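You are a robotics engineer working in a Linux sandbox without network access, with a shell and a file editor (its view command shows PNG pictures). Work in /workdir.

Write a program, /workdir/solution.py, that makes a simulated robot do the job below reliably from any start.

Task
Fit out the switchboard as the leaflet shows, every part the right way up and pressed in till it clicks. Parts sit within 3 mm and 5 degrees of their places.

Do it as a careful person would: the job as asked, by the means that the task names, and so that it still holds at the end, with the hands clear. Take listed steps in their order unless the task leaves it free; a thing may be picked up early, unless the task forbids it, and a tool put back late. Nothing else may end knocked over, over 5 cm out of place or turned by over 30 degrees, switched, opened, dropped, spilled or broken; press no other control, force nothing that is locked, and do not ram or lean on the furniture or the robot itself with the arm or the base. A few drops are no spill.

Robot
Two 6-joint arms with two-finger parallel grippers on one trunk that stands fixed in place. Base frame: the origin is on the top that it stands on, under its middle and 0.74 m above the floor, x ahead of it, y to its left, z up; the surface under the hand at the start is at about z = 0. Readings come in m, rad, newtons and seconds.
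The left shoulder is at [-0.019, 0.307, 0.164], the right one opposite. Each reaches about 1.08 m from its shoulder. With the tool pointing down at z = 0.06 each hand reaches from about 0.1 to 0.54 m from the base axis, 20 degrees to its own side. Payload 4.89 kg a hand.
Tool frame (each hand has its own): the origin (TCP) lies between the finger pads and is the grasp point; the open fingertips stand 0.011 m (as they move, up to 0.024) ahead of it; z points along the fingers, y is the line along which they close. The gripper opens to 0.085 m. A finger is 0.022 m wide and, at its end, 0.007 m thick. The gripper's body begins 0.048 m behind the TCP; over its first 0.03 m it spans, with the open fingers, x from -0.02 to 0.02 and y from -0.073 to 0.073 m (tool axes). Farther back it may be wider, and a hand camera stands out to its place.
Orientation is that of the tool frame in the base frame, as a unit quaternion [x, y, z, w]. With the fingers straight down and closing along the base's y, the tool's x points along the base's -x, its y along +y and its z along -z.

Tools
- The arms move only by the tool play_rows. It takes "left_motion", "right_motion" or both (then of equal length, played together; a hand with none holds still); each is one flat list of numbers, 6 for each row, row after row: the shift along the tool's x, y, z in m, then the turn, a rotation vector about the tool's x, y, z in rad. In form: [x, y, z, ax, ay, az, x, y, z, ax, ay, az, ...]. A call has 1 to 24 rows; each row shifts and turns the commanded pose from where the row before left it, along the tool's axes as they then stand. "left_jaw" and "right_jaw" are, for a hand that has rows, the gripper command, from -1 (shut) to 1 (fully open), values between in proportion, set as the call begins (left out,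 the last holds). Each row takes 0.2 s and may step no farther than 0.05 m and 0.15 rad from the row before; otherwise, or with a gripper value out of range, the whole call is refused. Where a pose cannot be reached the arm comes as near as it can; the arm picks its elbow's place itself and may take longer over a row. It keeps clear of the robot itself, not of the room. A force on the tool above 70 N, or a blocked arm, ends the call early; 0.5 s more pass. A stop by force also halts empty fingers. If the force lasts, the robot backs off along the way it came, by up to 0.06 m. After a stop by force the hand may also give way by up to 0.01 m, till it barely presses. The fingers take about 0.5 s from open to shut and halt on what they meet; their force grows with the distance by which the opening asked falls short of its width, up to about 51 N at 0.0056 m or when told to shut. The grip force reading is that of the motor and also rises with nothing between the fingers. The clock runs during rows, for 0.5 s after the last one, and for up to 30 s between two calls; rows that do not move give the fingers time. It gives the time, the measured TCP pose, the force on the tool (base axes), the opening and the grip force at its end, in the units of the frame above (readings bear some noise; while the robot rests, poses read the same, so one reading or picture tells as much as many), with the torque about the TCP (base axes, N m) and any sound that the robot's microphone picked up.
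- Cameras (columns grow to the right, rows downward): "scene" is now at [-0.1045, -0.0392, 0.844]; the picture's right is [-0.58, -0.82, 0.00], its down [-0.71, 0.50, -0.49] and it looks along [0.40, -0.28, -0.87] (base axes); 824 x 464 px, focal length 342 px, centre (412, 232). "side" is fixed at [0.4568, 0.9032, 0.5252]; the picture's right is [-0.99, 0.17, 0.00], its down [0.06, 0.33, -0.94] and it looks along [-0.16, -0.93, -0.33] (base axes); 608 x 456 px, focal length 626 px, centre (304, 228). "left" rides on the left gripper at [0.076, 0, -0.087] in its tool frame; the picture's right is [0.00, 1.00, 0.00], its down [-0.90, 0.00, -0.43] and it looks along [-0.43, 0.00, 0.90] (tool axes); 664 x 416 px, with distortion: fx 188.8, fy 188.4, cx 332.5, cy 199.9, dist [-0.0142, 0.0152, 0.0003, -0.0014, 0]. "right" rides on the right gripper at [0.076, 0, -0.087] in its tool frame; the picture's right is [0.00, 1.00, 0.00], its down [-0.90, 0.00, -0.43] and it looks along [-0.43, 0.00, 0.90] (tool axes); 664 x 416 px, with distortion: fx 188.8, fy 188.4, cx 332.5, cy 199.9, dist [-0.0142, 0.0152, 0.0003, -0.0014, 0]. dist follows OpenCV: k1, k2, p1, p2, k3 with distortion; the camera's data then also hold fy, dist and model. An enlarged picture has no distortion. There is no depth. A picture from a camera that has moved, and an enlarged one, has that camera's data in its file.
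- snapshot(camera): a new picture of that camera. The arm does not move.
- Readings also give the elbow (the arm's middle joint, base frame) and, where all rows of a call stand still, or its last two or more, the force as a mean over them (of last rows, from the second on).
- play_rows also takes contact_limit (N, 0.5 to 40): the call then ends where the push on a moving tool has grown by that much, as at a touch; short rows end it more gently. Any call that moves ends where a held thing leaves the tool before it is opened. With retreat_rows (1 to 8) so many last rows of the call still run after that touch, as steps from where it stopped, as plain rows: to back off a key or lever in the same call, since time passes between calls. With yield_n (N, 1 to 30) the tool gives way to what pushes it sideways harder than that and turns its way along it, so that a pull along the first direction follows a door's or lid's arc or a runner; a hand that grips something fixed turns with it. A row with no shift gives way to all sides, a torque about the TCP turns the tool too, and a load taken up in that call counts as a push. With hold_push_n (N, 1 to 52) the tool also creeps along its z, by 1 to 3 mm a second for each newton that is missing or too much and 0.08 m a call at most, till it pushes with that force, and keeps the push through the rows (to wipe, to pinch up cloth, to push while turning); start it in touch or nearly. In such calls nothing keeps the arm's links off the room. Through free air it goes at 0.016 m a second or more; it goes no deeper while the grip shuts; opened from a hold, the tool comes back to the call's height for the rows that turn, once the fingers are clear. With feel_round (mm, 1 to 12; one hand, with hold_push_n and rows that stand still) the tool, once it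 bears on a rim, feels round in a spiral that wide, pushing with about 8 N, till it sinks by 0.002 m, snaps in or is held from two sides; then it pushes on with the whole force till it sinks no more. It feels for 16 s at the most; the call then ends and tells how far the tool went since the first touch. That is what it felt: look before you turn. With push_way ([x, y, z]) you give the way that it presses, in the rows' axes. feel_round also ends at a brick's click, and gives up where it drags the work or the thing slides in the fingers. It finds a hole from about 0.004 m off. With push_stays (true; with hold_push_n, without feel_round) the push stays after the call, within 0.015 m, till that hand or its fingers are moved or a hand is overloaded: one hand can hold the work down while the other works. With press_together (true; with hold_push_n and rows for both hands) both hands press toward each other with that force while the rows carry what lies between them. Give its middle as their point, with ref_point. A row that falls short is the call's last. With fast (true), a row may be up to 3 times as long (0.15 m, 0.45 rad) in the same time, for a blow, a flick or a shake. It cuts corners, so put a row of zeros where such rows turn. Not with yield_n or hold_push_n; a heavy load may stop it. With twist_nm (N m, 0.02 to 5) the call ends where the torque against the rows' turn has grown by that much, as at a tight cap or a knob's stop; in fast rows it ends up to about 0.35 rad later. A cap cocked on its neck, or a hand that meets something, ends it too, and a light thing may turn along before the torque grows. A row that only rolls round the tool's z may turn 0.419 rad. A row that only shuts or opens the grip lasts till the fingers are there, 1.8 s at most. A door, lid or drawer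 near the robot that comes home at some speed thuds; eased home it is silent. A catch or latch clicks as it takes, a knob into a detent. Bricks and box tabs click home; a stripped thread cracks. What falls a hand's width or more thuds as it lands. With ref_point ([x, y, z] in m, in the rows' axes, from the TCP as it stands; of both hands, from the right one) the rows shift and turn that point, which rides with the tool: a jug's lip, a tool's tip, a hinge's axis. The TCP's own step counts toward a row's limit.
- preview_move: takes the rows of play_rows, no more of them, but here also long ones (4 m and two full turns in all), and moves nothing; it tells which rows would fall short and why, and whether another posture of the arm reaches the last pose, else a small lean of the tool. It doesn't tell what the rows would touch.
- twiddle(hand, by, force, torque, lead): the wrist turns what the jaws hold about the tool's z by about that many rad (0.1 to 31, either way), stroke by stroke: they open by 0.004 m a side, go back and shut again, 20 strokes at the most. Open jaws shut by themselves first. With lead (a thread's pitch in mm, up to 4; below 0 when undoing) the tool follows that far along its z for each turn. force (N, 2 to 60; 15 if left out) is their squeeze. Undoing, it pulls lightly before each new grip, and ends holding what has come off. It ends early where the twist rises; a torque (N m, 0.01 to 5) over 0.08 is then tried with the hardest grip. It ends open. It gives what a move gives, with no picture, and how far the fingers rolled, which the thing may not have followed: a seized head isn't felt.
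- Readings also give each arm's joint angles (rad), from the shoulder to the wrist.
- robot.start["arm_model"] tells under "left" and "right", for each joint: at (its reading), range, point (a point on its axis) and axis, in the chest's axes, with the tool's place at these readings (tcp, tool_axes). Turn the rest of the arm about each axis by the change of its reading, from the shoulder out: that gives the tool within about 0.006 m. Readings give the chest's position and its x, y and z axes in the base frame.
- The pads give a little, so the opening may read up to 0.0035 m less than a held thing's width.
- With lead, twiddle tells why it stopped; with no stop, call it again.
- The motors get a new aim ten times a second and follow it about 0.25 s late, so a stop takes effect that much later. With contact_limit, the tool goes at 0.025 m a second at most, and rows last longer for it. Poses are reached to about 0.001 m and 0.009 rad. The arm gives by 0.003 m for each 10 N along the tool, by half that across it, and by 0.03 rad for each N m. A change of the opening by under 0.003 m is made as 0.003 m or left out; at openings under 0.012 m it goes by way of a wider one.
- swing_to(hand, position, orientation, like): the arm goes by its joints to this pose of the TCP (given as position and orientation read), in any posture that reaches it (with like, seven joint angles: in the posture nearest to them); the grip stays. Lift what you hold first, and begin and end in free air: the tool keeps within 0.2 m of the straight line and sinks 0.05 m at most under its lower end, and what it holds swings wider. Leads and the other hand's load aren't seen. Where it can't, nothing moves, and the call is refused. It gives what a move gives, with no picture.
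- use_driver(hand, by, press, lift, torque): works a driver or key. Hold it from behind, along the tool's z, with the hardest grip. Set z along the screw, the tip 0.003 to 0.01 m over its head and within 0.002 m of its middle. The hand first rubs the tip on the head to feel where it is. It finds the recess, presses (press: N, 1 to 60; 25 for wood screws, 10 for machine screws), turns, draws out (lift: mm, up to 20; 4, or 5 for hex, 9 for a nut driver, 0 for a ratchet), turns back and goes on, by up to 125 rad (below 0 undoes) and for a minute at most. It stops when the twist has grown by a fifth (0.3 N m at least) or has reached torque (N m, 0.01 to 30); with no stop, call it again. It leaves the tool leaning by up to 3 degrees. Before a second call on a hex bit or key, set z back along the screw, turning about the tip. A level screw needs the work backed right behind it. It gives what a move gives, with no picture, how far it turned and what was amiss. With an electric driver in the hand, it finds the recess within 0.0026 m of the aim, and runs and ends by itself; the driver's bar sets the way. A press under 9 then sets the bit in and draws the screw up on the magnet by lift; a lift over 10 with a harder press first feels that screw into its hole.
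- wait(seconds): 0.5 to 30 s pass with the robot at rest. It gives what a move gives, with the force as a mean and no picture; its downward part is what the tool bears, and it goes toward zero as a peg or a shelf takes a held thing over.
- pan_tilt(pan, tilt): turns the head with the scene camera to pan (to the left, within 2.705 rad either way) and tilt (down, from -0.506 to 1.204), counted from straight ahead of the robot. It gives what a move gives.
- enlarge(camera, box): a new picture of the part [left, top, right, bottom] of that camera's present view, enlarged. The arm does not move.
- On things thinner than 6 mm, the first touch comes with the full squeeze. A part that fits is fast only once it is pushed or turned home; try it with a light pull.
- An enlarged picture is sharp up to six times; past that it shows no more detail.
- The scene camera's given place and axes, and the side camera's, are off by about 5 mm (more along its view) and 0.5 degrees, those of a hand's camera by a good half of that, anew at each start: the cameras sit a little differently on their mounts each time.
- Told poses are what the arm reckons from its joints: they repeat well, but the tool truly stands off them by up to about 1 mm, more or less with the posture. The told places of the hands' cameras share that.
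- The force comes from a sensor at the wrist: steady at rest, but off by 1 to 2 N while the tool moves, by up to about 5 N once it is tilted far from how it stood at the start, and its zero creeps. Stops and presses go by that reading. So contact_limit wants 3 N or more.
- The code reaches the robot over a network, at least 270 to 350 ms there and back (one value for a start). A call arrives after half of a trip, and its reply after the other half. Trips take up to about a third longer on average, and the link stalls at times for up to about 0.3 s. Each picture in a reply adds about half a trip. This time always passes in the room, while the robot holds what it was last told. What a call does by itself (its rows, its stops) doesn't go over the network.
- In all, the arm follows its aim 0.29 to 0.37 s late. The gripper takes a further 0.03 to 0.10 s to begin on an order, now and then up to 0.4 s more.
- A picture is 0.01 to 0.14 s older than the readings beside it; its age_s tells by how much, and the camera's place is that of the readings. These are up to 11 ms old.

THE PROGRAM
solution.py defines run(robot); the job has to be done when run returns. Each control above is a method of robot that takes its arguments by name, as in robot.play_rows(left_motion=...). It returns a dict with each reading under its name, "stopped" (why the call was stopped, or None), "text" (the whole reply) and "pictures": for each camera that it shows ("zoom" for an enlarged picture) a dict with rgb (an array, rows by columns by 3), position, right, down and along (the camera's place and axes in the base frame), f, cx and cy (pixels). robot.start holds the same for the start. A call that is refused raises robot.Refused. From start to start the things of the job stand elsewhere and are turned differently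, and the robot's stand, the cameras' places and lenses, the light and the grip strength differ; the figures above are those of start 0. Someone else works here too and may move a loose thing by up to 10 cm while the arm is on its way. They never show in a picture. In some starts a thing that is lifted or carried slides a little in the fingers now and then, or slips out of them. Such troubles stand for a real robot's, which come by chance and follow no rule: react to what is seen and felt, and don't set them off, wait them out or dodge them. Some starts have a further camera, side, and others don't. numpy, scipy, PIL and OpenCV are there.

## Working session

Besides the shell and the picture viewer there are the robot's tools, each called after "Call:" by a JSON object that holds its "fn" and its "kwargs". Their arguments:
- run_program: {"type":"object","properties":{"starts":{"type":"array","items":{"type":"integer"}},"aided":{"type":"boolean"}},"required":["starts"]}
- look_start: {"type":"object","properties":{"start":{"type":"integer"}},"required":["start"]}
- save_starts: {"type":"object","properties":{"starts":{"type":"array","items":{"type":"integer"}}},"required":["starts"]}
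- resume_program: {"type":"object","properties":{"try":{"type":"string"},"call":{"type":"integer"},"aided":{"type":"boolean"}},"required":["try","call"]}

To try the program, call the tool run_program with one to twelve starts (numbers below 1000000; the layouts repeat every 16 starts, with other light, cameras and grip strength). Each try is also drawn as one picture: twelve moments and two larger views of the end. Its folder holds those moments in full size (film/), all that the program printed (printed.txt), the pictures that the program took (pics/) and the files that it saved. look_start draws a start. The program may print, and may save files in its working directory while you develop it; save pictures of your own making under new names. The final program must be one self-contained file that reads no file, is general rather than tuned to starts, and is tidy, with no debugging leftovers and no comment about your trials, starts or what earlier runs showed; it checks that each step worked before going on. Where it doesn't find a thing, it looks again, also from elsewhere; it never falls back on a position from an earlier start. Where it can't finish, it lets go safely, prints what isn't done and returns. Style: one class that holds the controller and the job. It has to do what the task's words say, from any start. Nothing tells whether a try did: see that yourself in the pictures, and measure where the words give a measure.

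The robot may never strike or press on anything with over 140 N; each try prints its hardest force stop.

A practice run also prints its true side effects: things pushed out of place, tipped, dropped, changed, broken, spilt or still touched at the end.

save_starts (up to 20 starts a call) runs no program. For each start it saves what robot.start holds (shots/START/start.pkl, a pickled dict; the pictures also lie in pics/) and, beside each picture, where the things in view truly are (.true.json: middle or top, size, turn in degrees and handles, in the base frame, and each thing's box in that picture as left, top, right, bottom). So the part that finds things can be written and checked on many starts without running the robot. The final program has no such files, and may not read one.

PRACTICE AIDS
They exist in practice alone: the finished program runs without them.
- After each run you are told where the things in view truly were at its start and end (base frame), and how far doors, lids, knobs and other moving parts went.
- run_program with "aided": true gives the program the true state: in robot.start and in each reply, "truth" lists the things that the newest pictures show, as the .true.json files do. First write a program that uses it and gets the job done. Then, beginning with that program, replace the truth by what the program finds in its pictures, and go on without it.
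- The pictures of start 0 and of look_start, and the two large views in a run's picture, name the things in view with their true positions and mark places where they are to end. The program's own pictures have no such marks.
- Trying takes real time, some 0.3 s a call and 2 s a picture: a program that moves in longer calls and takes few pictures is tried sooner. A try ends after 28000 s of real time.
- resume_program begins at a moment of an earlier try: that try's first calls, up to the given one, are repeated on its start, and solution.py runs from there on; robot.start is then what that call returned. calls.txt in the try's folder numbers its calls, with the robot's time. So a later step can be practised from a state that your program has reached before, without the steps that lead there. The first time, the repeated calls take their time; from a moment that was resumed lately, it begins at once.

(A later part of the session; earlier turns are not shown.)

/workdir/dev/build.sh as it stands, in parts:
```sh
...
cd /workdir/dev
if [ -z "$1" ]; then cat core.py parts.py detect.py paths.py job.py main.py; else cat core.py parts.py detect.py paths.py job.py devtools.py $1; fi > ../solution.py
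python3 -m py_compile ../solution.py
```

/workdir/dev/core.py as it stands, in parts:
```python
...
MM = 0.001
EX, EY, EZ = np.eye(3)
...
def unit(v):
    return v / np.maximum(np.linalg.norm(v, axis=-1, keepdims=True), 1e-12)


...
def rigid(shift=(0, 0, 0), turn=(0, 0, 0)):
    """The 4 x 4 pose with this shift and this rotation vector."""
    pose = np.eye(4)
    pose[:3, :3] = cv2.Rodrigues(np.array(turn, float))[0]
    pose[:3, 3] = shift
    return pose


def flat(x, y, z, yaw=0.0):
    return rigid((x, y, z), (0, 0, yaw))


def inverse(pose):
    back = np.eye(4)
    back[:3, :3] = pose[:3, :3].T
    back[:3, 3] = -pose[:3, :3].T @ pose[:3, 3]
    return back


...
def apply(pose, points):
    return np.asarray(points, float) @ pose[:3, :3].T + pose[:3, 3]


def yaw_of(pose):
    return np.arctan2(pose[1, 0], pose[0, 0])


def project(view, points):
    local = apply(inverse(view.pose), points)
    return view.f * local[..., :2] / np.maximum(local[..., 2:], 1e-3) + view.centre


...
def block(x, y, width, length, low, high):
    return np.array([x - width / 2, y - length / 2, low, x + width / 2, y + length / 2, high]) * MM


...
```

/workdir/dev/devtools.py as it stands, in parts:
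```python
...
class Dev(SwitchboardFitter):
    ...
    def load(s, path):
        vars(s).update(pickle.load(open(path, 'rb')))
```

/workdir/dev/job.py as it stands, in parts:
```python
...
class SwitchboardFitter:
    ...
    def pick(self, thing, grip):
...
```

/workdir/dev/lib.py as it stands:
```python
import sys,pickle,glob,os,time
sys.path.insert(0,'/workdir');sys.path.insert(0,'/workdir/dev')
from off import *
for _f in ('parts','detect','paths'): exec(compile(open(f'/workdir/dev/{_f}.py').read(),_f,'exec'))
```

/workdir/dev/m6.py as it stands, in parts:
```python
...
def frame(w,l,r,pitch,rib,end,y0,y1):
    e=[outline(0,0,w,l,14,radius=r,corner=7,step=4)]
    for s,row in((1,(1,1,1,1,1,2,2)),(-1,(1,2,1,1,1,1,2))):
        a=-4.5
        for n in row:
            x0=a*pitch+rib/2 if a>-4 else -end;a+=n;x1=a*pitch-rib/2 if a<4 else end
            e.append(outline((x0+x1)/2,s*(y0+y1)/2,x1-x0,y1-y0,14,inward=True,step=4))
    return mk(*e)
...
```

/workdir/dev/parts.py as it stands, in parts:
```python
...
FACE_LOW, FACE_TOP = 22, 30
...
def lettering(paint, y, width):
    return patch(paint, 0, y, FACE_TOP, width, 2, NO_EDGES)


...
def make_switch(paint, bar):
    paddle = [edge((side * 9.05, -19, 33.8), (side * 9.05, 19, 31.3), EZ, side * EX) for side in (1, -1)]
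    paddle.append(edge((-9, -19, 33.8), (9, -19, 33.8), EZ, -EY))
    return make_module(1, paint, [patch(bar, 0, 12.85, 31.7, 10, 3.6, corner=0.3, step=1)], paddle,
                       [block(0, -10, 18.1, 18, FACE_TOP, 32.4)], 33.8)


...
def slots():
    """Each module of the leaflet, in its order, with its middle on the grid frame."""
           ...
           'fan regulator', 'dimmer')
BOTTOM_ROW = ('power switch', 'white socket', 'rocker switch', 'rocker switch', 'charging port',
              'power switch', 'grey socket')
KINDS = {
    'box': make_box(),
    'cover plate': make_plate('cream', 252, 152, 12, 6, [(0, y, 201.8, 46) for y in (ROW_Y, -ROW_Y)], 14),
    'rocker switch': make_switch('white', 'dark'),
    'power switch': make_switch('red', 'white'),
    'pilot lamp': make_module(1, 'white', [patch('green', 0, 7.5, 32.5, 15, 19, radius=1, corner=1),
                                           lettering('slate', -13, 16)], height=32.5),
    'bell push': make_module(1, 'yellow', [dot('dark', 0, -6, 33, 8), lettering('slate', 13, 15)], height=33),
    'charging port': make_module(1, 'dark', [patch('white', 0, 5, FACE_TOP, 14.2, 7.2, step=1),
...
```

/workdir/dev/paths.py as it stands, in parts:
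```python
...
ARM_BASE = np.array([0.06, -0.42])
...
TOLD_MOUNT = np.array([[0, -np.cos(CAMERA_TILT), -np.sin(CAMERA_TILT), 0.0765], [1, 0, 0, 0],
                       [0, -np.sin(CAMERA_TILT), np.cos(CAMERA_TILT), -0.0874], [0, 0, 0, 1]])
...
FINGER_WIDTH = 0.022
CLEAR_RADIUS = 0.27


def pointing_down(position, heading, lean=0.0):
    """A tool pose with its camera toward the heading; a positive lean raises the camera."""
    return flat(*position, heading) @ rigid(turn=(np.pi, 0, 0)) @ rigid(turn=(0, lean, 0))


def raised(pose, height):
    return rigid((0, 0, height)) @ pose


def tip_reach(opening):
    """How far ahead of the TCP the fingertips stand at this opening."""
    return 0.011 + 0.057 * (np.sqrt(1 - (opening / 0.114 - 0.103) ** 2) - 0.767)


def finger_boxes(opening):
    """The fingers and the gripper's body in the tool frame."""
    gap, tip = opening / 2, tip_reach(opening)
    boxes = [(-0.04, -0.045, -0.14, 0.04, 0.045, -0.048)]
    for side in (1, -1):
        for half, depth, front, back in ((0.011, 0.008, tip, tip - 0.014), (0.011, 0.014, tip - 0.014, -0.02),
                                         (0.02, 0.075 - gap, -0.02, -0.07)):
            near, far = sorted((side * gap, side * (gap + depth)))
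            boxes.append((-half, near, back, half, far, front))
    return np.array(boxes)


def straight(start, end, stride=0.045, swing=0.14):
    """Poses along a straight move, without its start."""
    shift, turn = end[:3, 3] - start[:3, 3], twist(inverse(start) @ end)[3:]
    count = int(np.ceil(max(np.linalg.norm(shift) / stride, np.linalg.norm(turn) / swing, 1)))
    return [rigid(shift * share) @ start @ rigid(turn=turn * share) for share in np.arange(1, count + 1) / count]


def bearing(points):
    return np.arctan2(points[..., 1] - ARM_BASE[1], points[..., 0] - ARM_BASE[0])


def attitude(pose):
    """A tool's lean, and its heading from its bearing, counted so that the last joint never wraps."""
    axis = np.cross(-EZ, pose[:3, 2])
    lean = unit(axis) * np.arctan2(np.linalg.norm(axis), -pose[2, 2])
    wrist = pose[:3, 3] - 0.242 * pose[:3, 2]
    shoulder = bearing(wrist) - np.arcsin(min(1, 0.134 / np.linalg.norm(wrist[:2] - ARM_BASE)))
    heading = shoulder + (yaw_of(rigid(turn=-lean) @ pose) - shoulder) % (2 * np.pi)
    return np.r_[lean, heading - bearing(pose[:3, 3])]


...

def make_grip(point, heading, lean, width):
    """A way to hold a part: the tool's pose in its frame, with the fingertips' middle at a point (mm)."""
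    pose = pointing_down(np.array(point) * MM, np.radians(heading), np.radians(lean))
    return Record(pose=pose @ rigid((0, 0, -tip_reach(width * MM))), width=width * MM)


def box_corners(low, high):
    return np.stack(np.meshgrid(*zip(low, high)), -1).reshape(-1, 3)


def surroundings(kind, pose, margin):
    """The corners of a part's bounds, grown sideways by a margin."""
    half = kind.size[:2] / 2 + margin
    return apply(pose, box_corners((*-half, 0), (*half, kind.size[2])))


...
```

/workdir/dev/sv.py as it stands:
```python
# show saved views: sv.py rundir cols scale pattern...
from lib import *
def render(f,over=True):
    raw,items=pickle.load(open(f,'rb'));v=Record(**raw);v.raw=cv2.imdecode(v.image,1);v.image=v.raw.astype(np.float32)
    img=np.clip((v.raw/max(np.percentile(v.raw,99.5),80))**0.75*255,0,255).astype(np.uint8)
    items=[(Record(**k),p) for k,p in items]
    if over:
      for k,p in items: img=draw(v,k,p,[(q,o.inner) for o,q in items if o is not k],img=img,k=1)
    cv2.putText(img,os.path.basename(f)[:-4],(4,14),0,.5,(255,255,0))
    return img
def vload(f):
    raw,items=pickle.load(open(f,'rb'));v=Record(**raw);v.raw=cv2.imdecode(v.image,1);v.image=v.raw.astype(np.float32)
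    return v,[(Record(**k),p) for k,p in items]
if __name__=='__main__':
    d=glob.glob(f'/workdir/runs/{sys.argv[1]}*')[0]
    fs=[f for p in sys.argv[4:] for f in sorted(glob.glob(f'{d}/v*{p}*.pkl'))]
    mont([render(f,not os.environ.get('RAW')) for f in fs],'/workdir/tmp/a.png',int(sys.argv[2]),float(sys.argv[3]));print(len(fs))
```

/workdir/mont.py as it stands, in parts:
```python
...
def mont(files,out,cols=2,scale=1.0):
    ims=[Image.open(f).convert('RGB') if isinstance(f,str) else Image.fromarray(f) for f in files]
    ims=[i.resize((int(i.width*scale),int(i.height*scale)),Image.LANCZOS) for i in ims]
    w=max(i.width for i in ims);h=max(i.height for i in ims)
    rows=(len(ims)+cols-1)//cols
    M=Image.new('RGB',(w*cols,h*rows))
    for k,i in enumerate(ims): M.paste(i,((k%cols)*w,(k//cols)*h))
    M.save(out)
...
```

```bash
cd /workdir/dev; python3 - <<'EOF'
s=open('paths.py').read()
a=s.index('def make_grip');b=s.index('def box_corners')
s=s[:a]+'''def arm_margin(pose):
    """How far the arm is, at this tool pose, from folding onto itself or winding its wrist to the end."""
    shoulder = np.r_[ARM_BASE, 0.163]
    wrist = pose[:3, 3] - 0.242 * pose[:3, 2]
    out, side = flat(0, 0, 0, shoulder_angle(wrist))[:3, :2].T
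    link = unit(np.cross(pose[:3, 2], side))
    forearm_end = wrist - 0.1 * link - shoulder
    span = np.hypot(forearm_end @ out, forearm_end[2])
    slant = np.arctan2(forearm_end @ out, forearm_end[2]) - np.arccos(min(1, (0.027 + span ** 2) / (0.85 * span)))
    upper_arm = np.sin(slant) * out + np.cos(slant) * EZ
    hand = apply(pose, [(0, 0, -0.092), TOLD_MOUNT[:3, 3]]) - shoulder - 0.132 * side
    gaps = np.linalg.norm(hand - np.outer(np.maximum(hand @ upper_arm, 0), upper_arm), axis=1) - (0.155, 0.103)
    return min(span - 0.154, *gaps, 0.1 * (3.05 - np.arccos(np.clip(-pose[:3, 0] @ link, -1, 1))))


def column_margin(pose, height):
    return min(arm_margin(raised(pose, lift)) for lift in np.linspace(0, max(height - pose[2, 3], 0), 4))


def hand_points(opening):
    """Points all through the fingers, the gripper and its camera, in the tool frame."""
    clouds = []
    for box in np.vstack([finger_boxes(opening), CAMERA_BOX]):
        step = 3 * MM if box[5] > 0 else 12 * MM
        axes = [np.linspace(low, high, int((high - low) / step) + 2) for low, high in box.reshape(2, 3).T]
        clouds.append(np.stack(np.meshgrid(*axes), -1).reshape(-1, 3))
    return np.vstack(clouds)


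def headroom(points, obstacles, margin):
    """How far points can sink before they meet the table or an obstacle, a level pose and a size."""
    room = points[:, 2].min()
    for pose, size in obstacles:
        local = apply(inverse(pose), points)
        over = (np.abs(local[:, :2]) < size[:2] / 2 + margin).all(1)
        room = min(room, local[over, 2].min(initial=1) - size[2])
    return room


def make_grip(point, heading, lean, width, beyond=0, cost=0):
    """A way to hold a part: the tool's pose in its frame, with the fingertips so far beyond a point (mm)."""
    pose = pointing_down(np.array(point) * MM, np.radians(heading), np.radians(lean))
    return Record(pose=pose @ rigid((0, 0, beyond * MM - tip_reach(width * MM))), width=width * MM,
                  cost=cost + (lean / 20) ** 2 * (2 if lean < 0 else 1), label=(heading, lean))


def grips_for(name):
    kind = KINDS[name]
    width, length, _ = kind.size / MM
    leans = (0, 8, 16, 24, 32, -8, -16, -24)
    if kind.family == 'module':
        return [grip for lean in leans for way in (0, 180) for grip in (
            make_grip((max(0, 14 - width / 2), 0, 26), way, lean, length, 8),
            make_grip((0, 0, 26), way + 90, lean, width, 4, cost=1.5))]


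'''+s[b:]
s=s.replace("CLEAR_RADIUS = 0.27\n","CLEAR_RADIUS = 0.27\nCAMERA_BOX = (0.04, -0.03, -0.125, 0.1, 0.03, -0.075)\n")
s=s.replace('''    shoulder = bearing(wrist) - np.arcsin(min(1, 0.134 / np.linalg.norm(wrist[:2] - ARM_BASE)))
''','''    shoulder = shoulder_angle(wrist)
''').replace('''def attitude(pose):''','''def shoulder_angle(wrist):
    return bearing(wrist) - np.arcsin(min(1, 0.134 / np.linalg.norm(wrist[:2] - ARM_BASE)))


def attitude(pose):''')
open('paths.py','w').write(s)
EOF
cat > p1.py <<'EOF'
from lib import *
import json
L={}
for st in range(16):
    d={}
    for f in glob.glob(f'/workdir/shots/{st}/**/*.true.json',recursive=True):
        j=json.load(open(f));j=j if isinstance(j,list) else j.get('things',j)
        for t in j: d[(t['name'],tuple(t['centre']))]=t
    L[st]=list(d.values())
if __name__=='__main__':
  for st in L:
    c={t['name']:t['centre'] for t in L[st]};print(st,len(L[st]),c.get('grid frame'),c.get('cover plate'),end=' ');ys=[t['centre'][1] for t in L[st]];print(min(ys),max(ys))
  for by in (-0.40,-0.45,-0.50):
    box=flat(0.272,by,0,-np.pi/2);print('box',by)
    obs=[(box,np.array([.244,.144,.058]))]
    for name,x,y in slots():
        goal=box@flat(x*MM,y*MM,0.036);o=[]
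        for g in grips_for(name):
            T=goal@g.pose;short=max(0,1*MM-headroom(apply(T,hand_points(g.width+4*MM)),obs,.7*MM))
            m=column_margin(raised(T,short-0.01),0.125)
            if m>0.006 and short<0.015:o.append((g.cost,g.label,round(22-short*1e3),round(m*1e3)))
        obs.append((goal,KINDS[name].size))
        if y<0 or by==-0.4:print(name[:8],len(o),[v[1:] for v in sorted(o)[:7]])
EOF
python3 p1.py
```

```text
0 16 [0.339, -0.131, 0.007] [0.344, -0.688, 0.006] -0.899 0.064
1 16 [0.328, -0.124, 0.007] [0.346, -0.672, 0.006] -0.859 0.058
2 16 [0.359, -0.117, 0.007] [0.37, -0.667, 0.006] -0.898 0.07
3 16 [0.325, -0.11, 0.007] [0.338, -0.682, 0.006] -0.869 0.107
4 16 [0.334, -0.214, 0.007] [0.423, -0.781, 0.006] -0.889 -0.019
5 16 [0.342, -0.123, 0.007] [0.349, -0.679, 0.006] -0.904 0.066
6 16 [0.329, -0.138, 0.007] [0.343, -0.685, 0.006] -0.862 0.058
7 16 [0.357, -0.164, 0.007] [0.368, -0.736, 0.006] -0.955 -0.004
8 16 [0.362, -0.216, 0.007] [0.343, -0.785, 0.006] -0.966 -0.008
9 16 [0.33, -0.228, 0.007] [0.335, -0.788, 0.006] -0.994 0.004
10 16 [0.344, -0.114, 0.007] [0.343, -0.685, 0.006] -0.855 0.092
11 16 [0.333, -0.112, 0.007] [0.343, -0.673, 0.006] -0.849 0.083
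12 16 [0.363, -0.11, 0.007] [0.367, -0.673, 0.006] -0.894 0.065
13 16 [0.336, -0.108, 0.007] [0.339, -0.692, 0.006] -0.882 0.09
14 16 [0.339, -0.159, 0.007] [0.343, -0.735, 0.006] -0.901 0.038
15 16 [0.322, -0.124, 0.007] [0.339, -0.674, 0.006] -0.888 0.054
box -0.4
pilot la 22 [((0, 0), 18, 42), ((180, 0), 18, 42), ((0, 8), 16, 55), ((180, 8), 16, 36), ((0, -8), 16, 36), ((180, -8), 16, 55), ((0, 16), 15, 69)]
rocker s 23 [((0, 0), 18, 36), ((180, 0), 18, 36), ((0, 8), 16, 45), ((180, 8), 16, 33), ((0, -8), 16, 33), ((180, -8), 16, 45), ((0, 16), 15, 57)]
rocker s 22 [((0, 0), 18, 32), ((180, 0), 18, 32), ((0, 8), 16, 37), ((180, 8), 16, 32), ((0, -8), 16, 32), ((180, -8), 16, 37), ((0, 16), 15, 46)]
rocker s 22 [((0, 0), 18, 29), ((180, 0), 18, 29), ((0, 8), 16, 31), ((180, 8), 16, 32), ((0, -8), 16, 32), ((180, -8), 16, 31), ((0, 16), 15, 36)]
bell pus 22 [((0, 0), 18, 27), ((180, 0), 18, 27), ((0, 8), 16, 26), ((180, 8), 16, 33), ((0, -8), 16, 33), ((180, -8), 16, 26), ((0, 16), 15, 27)]
fan regu 22 [((0, 0), 18, 27), ((180, 0), 18, 27), ((0, 8), 16, 21), ((180, 8), 16, 37), ((0, -8), 16, 37), ((180, -8), 16, 21), ((0, 16), 15, 18)]
dimmer 13 [((0, 0), 18, 31), ((180, 0), 18, 31), ((0, 8), 16, 19), ((180, 8), 16, 47), ((0, -8), 16, 47), ((180, -8), 16, 19), ((0, 16), 15, 10)]
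power sw 12 [((0, 0), 18, 8), ((180, 0), 18, 8), ((0, 8), 16, 19), ((180, -8), 16, 19), ((0, 16), 15, 34), ((180, -16), 15, 34), ((0, 24), 14, 52)]
white so 8 [((0, 8), 16, 7), ((180, -8), 16, 7), ((0, 16), 15, 16), ((180, -16), 15, 16), ((0, 24), 14, 30), ((90, -8), 8, 14), ((0, 32), 13, 47)]
rocker s 8 [((0, 24), 14, 6), ((270, 16), 10, 19), ((0, 32), 13, 18), ((90, -16), 10, 27), ((180, -24), 14, 6), ((270, 24), 9, 40), ((270, 32), 8, 60)]
rocker s 0 []
charging 0 []
power sw 5 [((270, 16), 10, 31), ((90, -16), 10, 31), ((270, 24), 9, 53), ((270, 32), 8, 71), ((90, -24), 9, 43)]
grey soc 2 [((270, 8), 8, 15), ((90, -8), 8, 15)]
box -0.45
power sw 11 [((0, 16), 15, 6), ((180, -16), 15, 6), ((0, 24), 14, 17), ((90, -8), 20, 8), ((270, 16), 18, 16), ((0, 32), 13, 31), ((90, -16), 18, 21)]
white so 1 [((0, 32), 13, 7)]
rocker s 5 [((270, 16), 10, 28), ((90, -16), 10, 28), ((270, 24), 9, 49), ((270, 32), 8, 68), ((90, -24), 9, 38)]
rocker s 2 [((270, 8), 8, 7), ((90, -8), 8, 7)]
charging 2 [((270, 8), 8, 13), ((90, -8), 8, 13)]
power sw 8 [((270, 8), 12, 22), ((90, -8), 12, 22), ((270, 16), 10, 47), ((90, -16), 10, 47), ((0, -24), 9, 6), ((270, 24), 9, 69), ((270, 32), 8, 87)]
grey soc 10 [((0, 0), 14, 9), ((0, -8), 12, 15), ((180, 16), 10, 7), ((0, -16), 10, 14), ((180, 24), 9, 19), ((90, 0), 10, 9), ((270, 0), 10, 9)]
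box -0.5
power sw 5 [((270, 16), 18, 26), ((90, -16), 18, 26), ((270, 24), 17, 46), ((270, 32), 16, 65), ((90, -24), 17, 32)]
white so 0 []
rocker s 7 [((270, 8), 12, 15), ((90, -8), 12, 15), ((270, 16), 10, 41), ((90, -16), 10, 41), ((270, 24), 9, 62), ((270, 32), 8, 81), ((90, -24), 9, 53)]
rocker s 3 [((270, 8), 8, 24), ((90, -8), 8, 24), ((0, -24), 9, 10)]
charging 7 [((0, 0), 14, 7), ((0, -8), 12, 13), ((0, -16), 10, 14), ((180, 24), 9, 17), ((270, 8), 8, 36), ((90, -8), 8, 36), ((0, -24), 9, 10)]
power sw 16 [((0, 0), 14, 18), ((180, 8), 12, 11), ((0, -8), 12, 17), ((180, 16), 10, 22), ((0, -16), 10, 12), ((180, 24), 9, 35), ((90, 0), 13, 21)]
grey soc 14 [((0, 0), 14, 17), ((180, 0), 14, 26), ((180, 8), 12, 34), ((0, -8), 12, 13), ((180, 16), 10, 46), ((0, -16), 10, 10), ((180, 24), 9, 60)]
```

```bash
cd /workdir/dev; python3 - <<'EOF'
s=open('paths.py').read()
a=s.index('def headroom');b=s.index('def make_grip')
s=s[:a]+'''def headroom(points, solids, margin):
    """How far points can sink before they meet the table or one of these level solids."""
    room = points[:, 2].min()
    for pose, boxes in solids:
        local = apply(inverse(pose), points)
        for box in boxes:
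            over = ((local[:, :2] > box[:2] - margin) & (local[:, :2] < box[3:5] + margin)).all(1)
            room = min(room, local[over, 2].min(initial=1) - box[5])
    return room


def bounds(thing):
    """The level block that holds a thing, however it lies."""
    along = thing.pose[:2, np.abs(thing.pose[2, :3]).argmin()]
    level = flat(*thing.pose[:2, 3], 0, np.arctan2(along[1], along[0]))
    corners = surroundings(KINDS[thing.name], inverse(level) @ thing.pose, 0)
    return level, np.r_[corners.min(0), corners.max(0)][None]


'''+s[b:]
s=s.replace("width, 4, cost=1.5","width, 2.5, cost=1.5")
open('paths.py','w').write(s)
s=open('parts.py').read()
s=s.replace("[block(0, -10, 18.1, 18, FACE_TOP, 32.4)], 33.8)","[block(0, y, 18.1, 9.5, FACE_TOP, 32.5 - y / 15) for y in (-14.25, -4.75, 4.75, 14.25)], 33.8)")
s=s.replace("lettering('slate', -13, 16)], height=32.5)","lettering('slate', -13, 16)],\n                              inner=[block(0, 7.5, 14, 18, FACE_TOP, 32.3)], height=32.5)")
open('parts.py','w').write(s)
EOF
cat > p2.py <<'EOF'
from p1 import *
import collections
cnt=collections.Counter()
for st in L:
    c={t['name']:t['centre'] for t in L[st]};by=(c['grid frame'][1]+c['cover plate'][1])/2
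    box=flat(0.272,by,0,-np.pi/2);things=[]
    for t in L[st]:
        n=t['name'].replace(' module','');n='white socket' if n=='socket' else n
        if n!='grid frame':things.append(Record(name=n,pose=flat(*t['centre'][:2],0,np.radians(t['yaw']))))
    obs=[(box,np.array([block(0,0,244,144,0,58)]))];msg=[]
    for name,x,y in slots():
        goal=box@flat(x*MM,y*MM,0.036);place=[];pick=[]
        for g in grips_for(name):
            T=goal@g.pose;short=max(0,.7*MM-headroom(apply(T,hand_points(g.width+4*MM)),obs,.7*MM))
            m=column_margin(raised(T,short),0.125)
            if m>0.006 and short<0.0145:place.append((g.cost,g.label,round(22-short*1e3),round(m*1e3)))
            for i,t in enumerate(things):
                if t.name==name.replace('grey s','white s'):
                    T=t.pose@g.pose
                    if column_margin(T,0.125)>0.006 and headroom(apply(T,hand_points(g.width+8*MM)),obs+[bounds(o) for o in things if o is not t],2*MM)>2*MM: pick.append((g.cost,g.label,i))
        both=sorted((p[0],p[1],p[2],q[2]) for p in place for q in pick if p[1]==q[1])
        if not place: msg.append('NOPLACE '+name)
        if not pick:
            i=[t.name for t in things].index(name.replace('grey s','white s'));msg.append(f'NOPICK {name} {things[i].pose[:2,3]} {np.degrees(yaw_of(things[i].pose)):.0f}')
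        elif not both: i=min(pick)[2];msg.append('stage')
        else: i=both[0][3];cnt[both[0][1]]+=1
        things.pop(i);obs.append((goal,KINDS[name].inner))
    print(st,round(by,3),msg)
print(cnt)
EOF
time python3 p2.py
```

```text
0 -0.409 []
1 -0.398 []
2 -0.392 []
3 -0.396 ['NOPICK rocker switch [ 0.14 -0.32] -90', 'stage']
4 -0.497 ['stage']
5 -0.401 ['stage', 'NOPICK rocker switch [ 0.17 -0.33] -84', 'stage']
6 -0.412 ['NOPICK rocker switch [ 0.16 -0.53] -89']
7 -0.45 ['NOPICK rocker switch [ 0.1  -0.54] -80', 'stage']
8 -0.501 ['NOPICK rocker switch [ 0.16 -0.32] -76', 'stage']
9 -0.508 ['stage']
10 -0.4 ['NOPICK charging port [ 0.14 -0.26] -112']
11 -0.393 ['stage', 'stage']
12 -0.392 ['NOPICK pilot lamp [ 0.15 -0.55] -93']
13 -0.4 ['NOPICK pilot lamp [ 0.12 -0.53] -74']
14 -0.447 ['stage']
15 -0.399 []
Counter({(0, 0): 104, (270, 16): 23, (270, 8): 23, (0, 8): 16, (180, 0): 8, (0, 24): 7, (0, 16): 5, (180, 8): 4, (270, 24): 4, (180, 32): 3, (0, -16): 2, (90, -8): 2, (180, 16): 2, (270, 32): 2, (0, 32): 1})
real	1m2.152s
user	1m2.241s
sys	0m0.052s
```

```bash
cd /workdir/dev; cat > p3.py <<'EOF'
from p1 import *
for st in L:
    c={t['name']:t['centre'] for t in L[st]};by=(c['grid frame'][1]+c['cover plate'][1])/2
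    box=flat(0.272,by,0,-np.pi/2)
    obs=[(box,np.array([block(0,0,244,144,0,70)]))]
    for t in L[st]:
        n=t['name'].replace(' module','');n='white socket' if n=='socket' else n
        if np.linalg.norm(t['centre'][:2]-ARM_BASE)>0.19:continue
        P=flat(*t['centre'][:2],0,np.radians(t['yaw']));o=[]
        w=KINDS[n].size[0]/MM
        for lean in range(-40,65,8):
          for h in (0,90,180,270):
            g=make_grip((0,0,26),h,lean,w if h%180 else 45,4);T=P@g.pose
            hr=headroom(apply(T,hand_points(g.width+8*MM)),obs,2*MM)
            if hr>2*MM: o.append((round(arm_margin(T)*1e3),round(column_margin(T,0.125)*1e3),h,lean))
        print(st,n[:6],t['centre'][:2],t['yaw'],round(by,3),sorted(o,key=lambda v:-min(v[1],12)+abs(v[3])/8)[:4])
EOF
time python3 p3.py
```

```text
1 pilot  [0.11, -0.586] -99.0 -0.398 [(12, 12, 0, -24), (17, 17, 90, -32), (29, 29, 180, 32), (17, 17, 270, 32)]
2 pilot  [0.089, -0.541] -80.0 -0.392 [(26, 22, 0, -40), (29, 22, 180, 40), (46, 35, 180, 48), (60, 47, 180, 56)]
3 rocker [0.143, -0.324] -90.0 -0.396 [(-58, -62, 90, 32), (-66, -70, 90, -16), (-69, -70, 270, 16), (-69, -69, 270, -40)]
3 power  [0.12, -0.573] -107.0 -0.396 [(31, 31, 90, -32), (31, 31, 270, 32), (24, 24, 180, 40), (43, 43, 180, 48)]
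4 chargi [0.116, -0.292] -85.0 -0.497 [(34, 29, 180, -32), (34, 29, 0, 32), (48, 45, 180, -40), (52, 45, 0, 40)]
5 rocker [0.165, -0.332] -84.0 -0.401 [(-61, -61, 270, -32), (-61, -61, 90, 32), (-71, -71, 270, -40), (-71, -71, 90, 40)]
5 rocker [0.088, -0.557] -56.0 -0.401 [(34, 29, 0, -32), (34, 29, 180, 32), (43, 43, 0, -40), (52, 45, 180, 40)]
6 rocker [0.105, -0.271] -123.0 -0.412 [(19, 19, 180, -32), (15, 11, 180, -24), (24, 24, 0, 32), (14, 14, 180, -40)]
6 rocker [0.163, -0.526] -89.0 -0.412 [(-19, -19, 90, -16), (-19, -19, 270, 16), (-39, -42, 90, -8), (-39, -42, 270, 8)]
7 rocker [0.099, -0.54] -80.0 -0.45 [(23, 21, 0, -40), (28, 21, 180, 40), (45, 35, 180, 48), (60, 46, 180, 56)]
8 rocker [0.159, -0.317] -76.0 -0.501 [(25, 25, 180, -40), (25, 25, 0, 40), (50, 50, 0, 48), (75, 66, 0, 56)]
9 rocker [0.208, -0.334] -69.0 -0.508 [(17, 17, 0, 48), (39, 39, 0, 56), (64, 64, 0, 64), (-4, -4, 180, -40)]
9 rocker [0.123, -0.581] -111.0 -0.508 [(27, 27, 180, 40), (46, 46, 180, 48), (63, 58, 180, 56), (8, 8, 180, 32)]
9 chargi [0.107, -0.266] -92.0 -0.508 [(33, 30, 180, -24), (33, 30, 0, 24), (44, 44, 180, -32), (53, 49, 0, 32)]
10 pilot  [0.13, -0.59] -92.0 -0.4 [(16, 16, 0, -16), (21, 21, 180, 24), (23, 23, 90, -32), (11, 11, 0, -24)]
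10 chargi [0.145, -0.258] -112.0 -0.4 [(105, 97, 0, 48), (119, 108, 0, 56), (131, 114, 0, 64), (21, 21, 90, 64)]
11 pilot  [0.094, -0.538] -64.0 -0.393 [(33, 26, 0, -40), (33, 26, 180, 40), (50, 40, 180, 48), (15, 9, 0, -32)]
11 rocker [0.172, -0.572] -63.0 -0.393 [(32, 30, 0, -16), (23, 23, 180, 16), (25, 25, 0, -24), (42, 42, 180, 24)]
12 pilot  [0.151, -0.552] -93.0 -0.392 [(21, 21, 180, 40), (40, 40, 180, 48), (58, 52, 180, 56), (74, 60, 180, 64)]
12 rocker [0.144, -0.266] -70.0 -0.392 [(18, 18, 180, -24), (18, 18, 0, 24), (43, 43, 180, -32), (43, 43, 0, 32)]
13 pilot  [0.118, -0.525] -74.0 -0.4 [(20, 12, 0, -40), (18, 12, 180, 40), (35, 25, 180, 48), (51, 37, 180, 56)]
13 rocker [0.114, -0.277] -92.0 -0.4 [(25, 22, 180, -24), (25, 22, 0, 24), (46, 42, 180, -32), (46, 42, 0, 32)]
14 pilot  [0.108, -0.559] -106.0 -0.447 [(12, 12, 270, 32), (13, 13, 180, 40), (31, 31, 180, 48), (50, 42, 180, 56)]
15 pilot  [0.133, -0.563] -107.0 -0.399 [(11, 11, 90, -24), (11, 11, 270, 24), (13, 13, 180, 40), (32, 32, 180, 48)]
15 rocker [0.097, -0.265] -67.0 -0.399 [(18, 18, 180, -24), (18, 18, 0, 24), (44, 44, 180, -32), (44, 44, 0, 32)]
real	0m1.520s
user	0m1.587s
sys	0m0.068s
```

```bash
cd /workdir/dev; cat > g1.py <<'EOF'
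from lib import *
def fb(opening):
    gap, tip = opening / 2, tip_reach(opening)
    boxes = []
    for side in (1, -1):
        for half, near, far, back, front in ((0.011, gap, gap + 0.008, tip - 0.018, tip), (0.012, gap, gap + 0.014, tip - 0.038, tip - 0.018),
                                         (0.02, gap, gap + 0.031, tip - 0.065, tip - 0.038), (0.02, 0, 0.07, -0.09, -0.045)):
            near, far = sorted((side * near, side * far))
            boxes.append((-half, near, back, half, far, front))
    return np.array(boxes)
def drawb(img,v,boxes,k=1):
    for b in boxes:
        c=box_corners(b[:3],b[3:]);p=project(v,apply(v.tool,c))*k
        for i in range(8):
            for j in range(i):
                if (np.abs(c[i]-c[j])>1e-9).sum()==1: cv2.line(img,tuple(p[i].astype(int)),tuple(p[j].astype(int)),(255,255,0),1,cv2.LINE_AA)
    return img
from sv import vload
ims=[]
v,_=vload(glob.glob('/workdir/runs/013*/v0043*')[0]);ims.append(drawb(np.clip((v.raw/255.)**.5*255,0,255).astype(np.uint8),v,fb(0.0236)))
s=pickle.load(open('/workdir/shots/2/start.pkl','rb'));p=s['pictures']['right']
v=Record(f=p['f'],centre=np.array([p['cx'],p['cy']]),pose=TOLD_MOUNT,tool=np.eye(4));ims.append(drawb(np.clip((p['rgb']/255.)**.5*255,0,255).astype(np.uint8),v,fb(0.085)))
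import json
for st in (0,1,3,5,7,10,11,12):
    s=pickle.load(open(f'/workdir/shots/{st}/start.pkl','rb'))
    print(st,list(s['pictures']),s['left_position'],s['right_position'])
mont(ims,'/workdir/tmp/a.png',2,1)
EOF
python3 g1.py
```

```text
0 ['scene', 'right', 'left', 'side'] [0.5538, -0.0905, 0.2667] [0.167, -0.8074, 0.3199]
1 ['scene', 'right', 'left', 'side'] [0.3845, -0.0549, 0.3252] [0.3501, -0.8987, 0.3238]
3 ['scene', 'right', 'left', 'side'] [0.3845, -0.0536, 0.3604] [0.6534, -0.2811, 0.271]
5 ['scene', 'right', 'left', 'side'] [0.4752, -0.0111, 0.2925] [0.3509, -0.8914, 0.3278]
7 ['scene', 'right', 'left', 'side'] [0.553, -0.0957, 0.2803] [0.3502, -0.8931, 0.3019]
10 ['scene', 'right', 'left', 'side'] [0.3837, -0.0616, 0.3113] [0.3183, -0.7908, 0.272]
11 ['scene', 'right', 'left', 'side'] [0.5608, -0.0142, 0.3373] [0.3507, -0.8933, 0.3253]
12 ['scene', 'right', 'left', 'side'] [0.5585, -0.0547, 0.3036] [0.3499, -0.8978, 0.3576]
```

View /workdir/tmp/a.png

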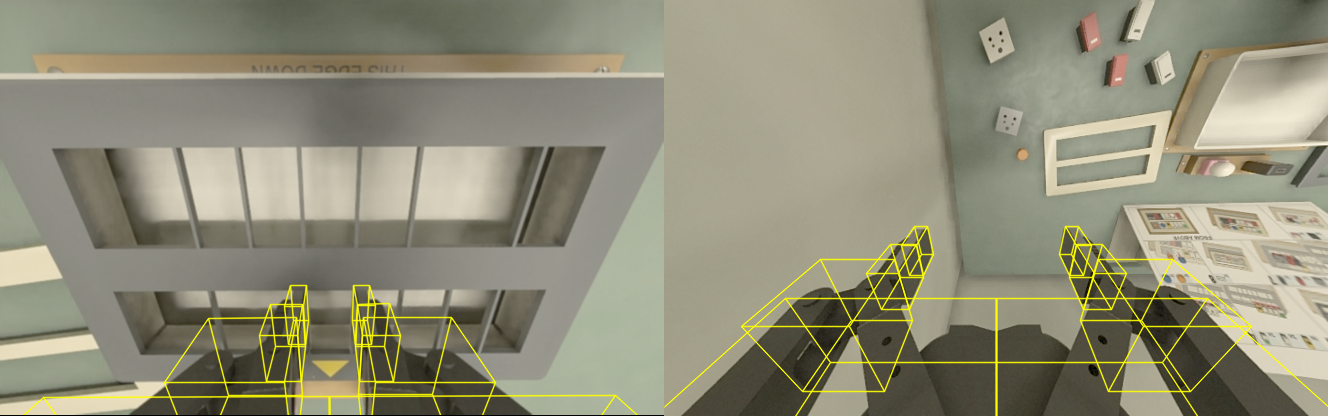

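```bash
cd /workdir/dev; python3 - <<'EOF'
s=open('paths.py').read()
a=s.index('def finger_boxes');b=s.index('def straight')
s=s[:a]+'''def finger_boxes(opening):
    """The fingers and the gripper's body in the tool frame."""
    gap, tip = opening / 2, tip_reach(opening)
    boxes = [(-0.04, -0.045, -0.14, 0.04, 0.045, -0.06), (-0.02, -0.072, -0.1, 0.02, 0.072, -0.05)]
    for side in (1, -1):
        for half, thick, front, back in ((0.011, 0.0075, 0, 0.018), (0.012, 0.015, 0.018, 0.041),
                                         (0.016, 0.031, 0.041, 0.075)):
            near, far = sorted((side * gap, side * (gap + thick)))
            boxes.append((-half, near, tip - back, half, far, tip - front))
    return np.array(boxes)


'''+s[b:]
a=s.index('def grips_for');b=s.index('def box_corners')
s=s[:a]+'''def grips_for(name):
    kind = KINDS[name]
    width, length, _ = kind.size / MM
    leans = (0, 8, 16, 24, 32, 40, 48, -8, -16, -24)
    if kind.family == 'module':
        return [grip for lean in leans for way in (0, 180) for grip in (
            make_grip((max(0, 14 - width / 2), 0, 26), way, lean, length, 8),
            make_grip((0, 0, 26), way + 90, lean, width, 2.5, cost=1.5),
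            make_grip((0, -12, 26), way + 90, lean, width, 2.5, cost=4))]


'''+s[b:]
s=s.replace("label=(heading, lean))","label=(heading, lean, point[1]))")
open('paths.py','w').write(s)
EOF
time python3 p2.py
```

```text
0 -0.409 []
1 -0.398 []
2 -0.392 []
3 -0.396 ['NOPICK rocker switch [ 0.14 -0.32] -90']
4 -0.497 ['stage']
5 -0.401 ['stage', 'NOPICK rocker switch [ 0.17 -0.33] -84']
6 -0.412 ['stage']
7 -0.45 ['stage', 'stage']
8 -0.501 ['stage', 'stage']
9 -0.508 ['stage']
10 -0.4 []
11 -0.393 ['stage']
12 -0.392 []
13 -0.4 ['stage']
14 -0.447 []
15 -0.399 []
Counter({(0, 0, 0): 105, (270, 16, 0): 23, (270, 8, 0): 23, (0, 8, 0): 15, (180, 0, 0): 8, (0, 16, 0): 6, (0, 24, 0): 5, (270, 24, 0): 5, (180, 8, 0): 4, (180, 32, 0): 3, (270, 32, 0): 3, (0, -16, 0): 2, (90, -8, 0): 2, (0, 48, 0): 2, (180, 16, 0): 2, (0, 32, 0): 2, (0, 40, 0): 1, (90, 0, 0): 1})
real	1m56.958s
user	1m57.057s
sys	0m0.056s
```

```bash
cd /workdir/dev; cat > p4.py <<'EOF'
from lib import *
for (x,y,a,by) in ((0.143,-0.324,-90,-0.396),(0.165,-0.332,-84,-0.401)):
    box=flat(0.272,by,0,-np.pi/2);obs=[(box,np.array([block(0,0,244,144,0,58)]))];P=flat(x,y,0,np.radians(a))
    print(x,y)
    for h,w,pt in [(270,21.8,(0,-12,26)),(285,27,(0,-8,26)),(300,32,(0,0,26)),(315,40,(0,0,26)),(330,50,(0,0,26)),(345,48,(0,0,26)),(0,45,(0,0,26)),(15,48,(0,0,26))]:
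        r=[]
        for lean in (24,32,40,48,56,64):
            g=make_grip(pt,h,lean,w,2.5);T=P@g.pose
            r.append((lean,round(arm_margin(T)*1e3),round(column_margin(T,.125)*1e3),round(1e3*headroom(apply(T,hand_points(g.width+6*MM)),obs,2*MM))))
        print(h,r)
EOF
python3 p4.py
```

```text
0.143 -0.324
270 [(24, -66, -66, 20), (32, -51, -51, 16), (40, -33, -33, 5), (48, -14, -15, -7), (56, 4, -3, -20), (64, 22, 5, -32)]
285 [(24, -43, -43, 20), (32, -26, -26, 16), (40, -8, -8, 5), (48, 11, 8, -7), (56, 29, 20, -20), (64, 46, 28, -32)]
300 [(24, -16, -20, 8), (32, 0, 0, 2), (40, 18, 16, -12), (48, 36, 30, -18), (56, 53, 42, -23), (64, 68, 50, -32)]
315 [(24, -8, -12, -3), (32, 14, 9, -7), (40, 32, 25, -12), (48, 49, 39, -18), (56, 64, 51, -23), (64, 77, 60, -33)]
330 [(24, -2, -6, -2), (32, 19, 14, -7), (40, 38, 30, -12), (48, 54, 44, -17), (56, 69, 56, -23), (64, 82, 65, -29)]
345 [(24, 0, -4, -2), (32, 22, 17, -7), (40, 40, 33, -12), (48, 57, 47, -17), (56, 71, 59, -23), (64, 84, 67, -29)]
0 [(24, -10, -10, -2), (32, 13, 13, -7), (40, 38, 33, -12), (48, 56, 47, -17), (56, 70, 58, -23), (64, 83, 66, -29)]
15 [(24, -25, -25, 11), (32, -6, -6, 19), (40, 17, 17, 18), (48, 42, 42, 17), (56, 66, 54, 16), (64, 79, 61, 15)]
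0.165 -0.332
270 [(24, -40, -40, 20), (32, -23, -23, 12), (40, -4, -4, -4), (48, 15, 13, -10), (56, 33, 25, -24), (64, 51, 34, -32)]
285 [(24, -17, -18, -3), (32, 1, 1, -7), (40, 19, 18, -12), (48, 37, 32, -19), (56, 54, 44, -25), (64, 70, 52, -32)]
300 [(24, 3, -1, -22), (32, 24, 20, -25), (40, 42, 36, -27), (48, 59, 50, -30), (56, 73, 62, -33), (64, 87, 70, -36)]
315 [(24, 8, 5, -24), (32, 29, 25, -29), (40, 48, 41, -31), (48, 64, 55, -33), (56, 79, 67, -34), (64, 92, 75, -36)]
330 [(24, 9, 7, -38), (32, 32, 27, -39), (40, 50, 43, -40), (48, 66, 57, -41), (56, 80, 68, -42), (64, 93, 76, -42)]
345 [(24, -3, -3, -38), (32, 21, 21, -39), (40, 46, 43, -40), (48, 65, 56, -41), (56, 79, 67, -42), (64, 92, 75, -43)]
0 [(24, -18, -18, -32), (32, 2, 2, -32), (40, 25, 25, -31), (48, 50, 50, -31), (56, 75, 63, -33), (64, 87, 70, -36)]
15 [(24, -38, -38, -32), (32, -23, -23, -32), (40, -3, -3, -31), (48, 20, 20, -31), (56, 44, 44, -31), (64, 69, 62, -30)]
```

```bash
cd /workdir/dev; cat > p4.py <<'EOF'
from lib import *
for (x,y,a,by) in ((0.143,-0.324,-90,-0.396),(0.165,-0.332,-84,-0.401),(0.163,-0.526,-89,-0.412),(0.16,-0.36,-90,-0.40),(0.16,-0.48,-90,-0.40)):
    box=flat(0.272,by,0,-np.pi/2);obs=[(box,np.array([block(0,0,244,144,0,58)]))];P=flat(x,y,0,np.radians(a))
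    print(x,y)
    for roll in (0,10,-10,20,-20):
      r=[]
      for h0,w in ((270,21.8),(0,45),(180,45)):
       for sk in (0,12,-12,24,-24):
        for off in ((0,-12,-18) if h0==270 else (0,)):
         for lean in range(16,60,4):
            g=make_grip((0,off,26),h0+sk,lean,w,0);T=P@g.pose
            tip=rigid((0,0,tip_reach(w*MM)));T=T@tip@rigid(turn=(np.radians(roll),0,0))@inverse(tip)@rigid((0,0,3*MM))
            m=arm_margin(T)
            if m>-0.01:
              m=column_margin(T,.125);hr=headroom(apply(T,hand_points(g.width+(8+abs(sk)*.4)*MM)),obs,2*MM)
              r.append((round(min(m-.004,hr)*1e3),h0,sk,off,lean,round(m*1e3),round(hr*1e3)))
      print(roll,sorted(r)[::-1][:3])
EOF
python3 p4.py
```

```text
0.143 -0.324
0 [(18, 0, 24, 0, 52, 38, 18), (18, 0, 24, 0, 48, 25, 18), (17, 0, 24, 0, 56, 50, 17)]
10 [(13, 0, 24, 0, 56, 26, 13), (13, 0, 12, 0, 56, 50, 13), (13, 0, 12, 0, 52, 38, 13)]
-10 [(0, 0, 24, 0, 48, 45, 0), (-1, 0, 24, 0, 52, 51, -1), (-2, 0, 24, 0, 56, 55, -2)]
20 [(10, 270, 24, 0, 32, 14, 11), (10, 0, 12, 0, 56, 32, 10), (10, 0, 0, 0, 56, 52, 10)]
-20 [(-19, 0, 24, 0, 16, -2, -19), (-20, 270, 24, 0, 40, -16, -19), (-20, 0, 12, 0, 16, -6, -20)]
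0.165 -0.332
0 [(-4, 270, 12, -18, 40, 5, -4), (-5, 270, 0, -18, 44, -1, -1), (-7, 270, 24, -12, 32, 5, -7)]
10 [(1, 270, 24, -12, 28, 6, 1), (0, 270, 24, -18, 32, 9, 0), (-1, 270, 0, -18, 40, 3, -1)]
-10 [(-13, 270, 12, -18, 40, -9, -11), (-14, 270, 12, -18, 44, -1, -14), (-14, 270, 0, -12, 44, -10, -14)]
20 [(6, 270, 24, -18, 32, 17, 6), (5, 270, 24, -12, 28, 14, 5), (5, 270, 24, -18, 28, 9, 9)]
-20 [(-18, 270, 12, -18, 44, -14, -16), (-20, 270, 12, -12, 40, -16, -19), (-21, 270, 12, -12, 44, -8, -21)]
0.163 -0.526
0 [(12, 270, -12, -12, 28, 16, 15), (12, 270, -12, -18, 32, 23, 12), (10, 270, 0, -12, 32, 14, 16)]
10 [(4, 270, -12, -12, 32, 9, 4), (1, 270, -12, -18, 36, 16, 1), (-1, 270, -12, -18, 32, 3, 6)]
-10 [(15, 270, 12, 0, 24, 19, 16), (15, 270, 0, -12, 28, 26, 15), (15, 270, 0, -18, 32, 30, 15)]
20 [(-7, 270, -24, -18, 32, 7, -7), (-10, 270, -12, -12, 36, 5, -10), (-10, 270, -12, -18, 36, -2, -10)]
-20 [(13, 270, 24, 0, 16, 22, 13), (13, 270, 12, 0, 16, 19, 13), (13, 270, 0, 0, 20, 23, 13)]
0.16 -0.36
0 [(-7, 270, 24, -18, 40, -3, -3), (-7, 270, 12, -12, 44, 1, -7), (-7, 270, 0, -12, 48, -3, -7)]
10 [(-3, 270, 24, -12, 36, 5, -3), (-3, 270, 12, -12, 40, 6, -3), (-3, 270, 12, -18, 40, 1, -3)]
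-10 [(-13, 270, 24, -18, 44, -5, -13), (-14, 270, 12, -12, 44, -10, -14), (-14, 270, 12, -18, 48, -9, -14)]
20 [(5, 270, 24, -18, 36, 9, 6), (3, 270, 24, -12, 36, 14, 3), (3, 270, 24, -12, 32, 7, 6)]
-20 [(-7, 180, -12, 0, 24, -3, 10), (-11, 180, -12, 0, 28, -7, 9), (-19, 270, 24, -12, 40, -15, -19)]
0.16 -0.48
0 [(4, 270, 12, -18, 40, 10, 4), (4, 270, 0, -12, 40, 15, 4), (4, 270, 0, -12, 36, 8, 10)]
10 [(1, 270, -12, -12, 36, 10, 1), (1, 270, -12, -18, 36, 5, 3), (-1, 270, 0, -12, 36, 3, 3)]
-10 [(4, 270, 0, -12, 36, 8, 6), (2, 270, 12, -12, 36, 10, 2), (2, 270, -12, -18, 40, 9, 2)]
20 [(-5, 0, 24, 0, 24, -1, 10), (-7, 270, -24, -18, 32, 4, -7), (-9, 270, -12, -12, 32, -5, -7)]
-20 [(3, 270, 0, -12, 36, 10, 3), (2, 270, 12, -12, 32, 7, 2), (2, 270, 0, -18, 36, 6, 3)]
```

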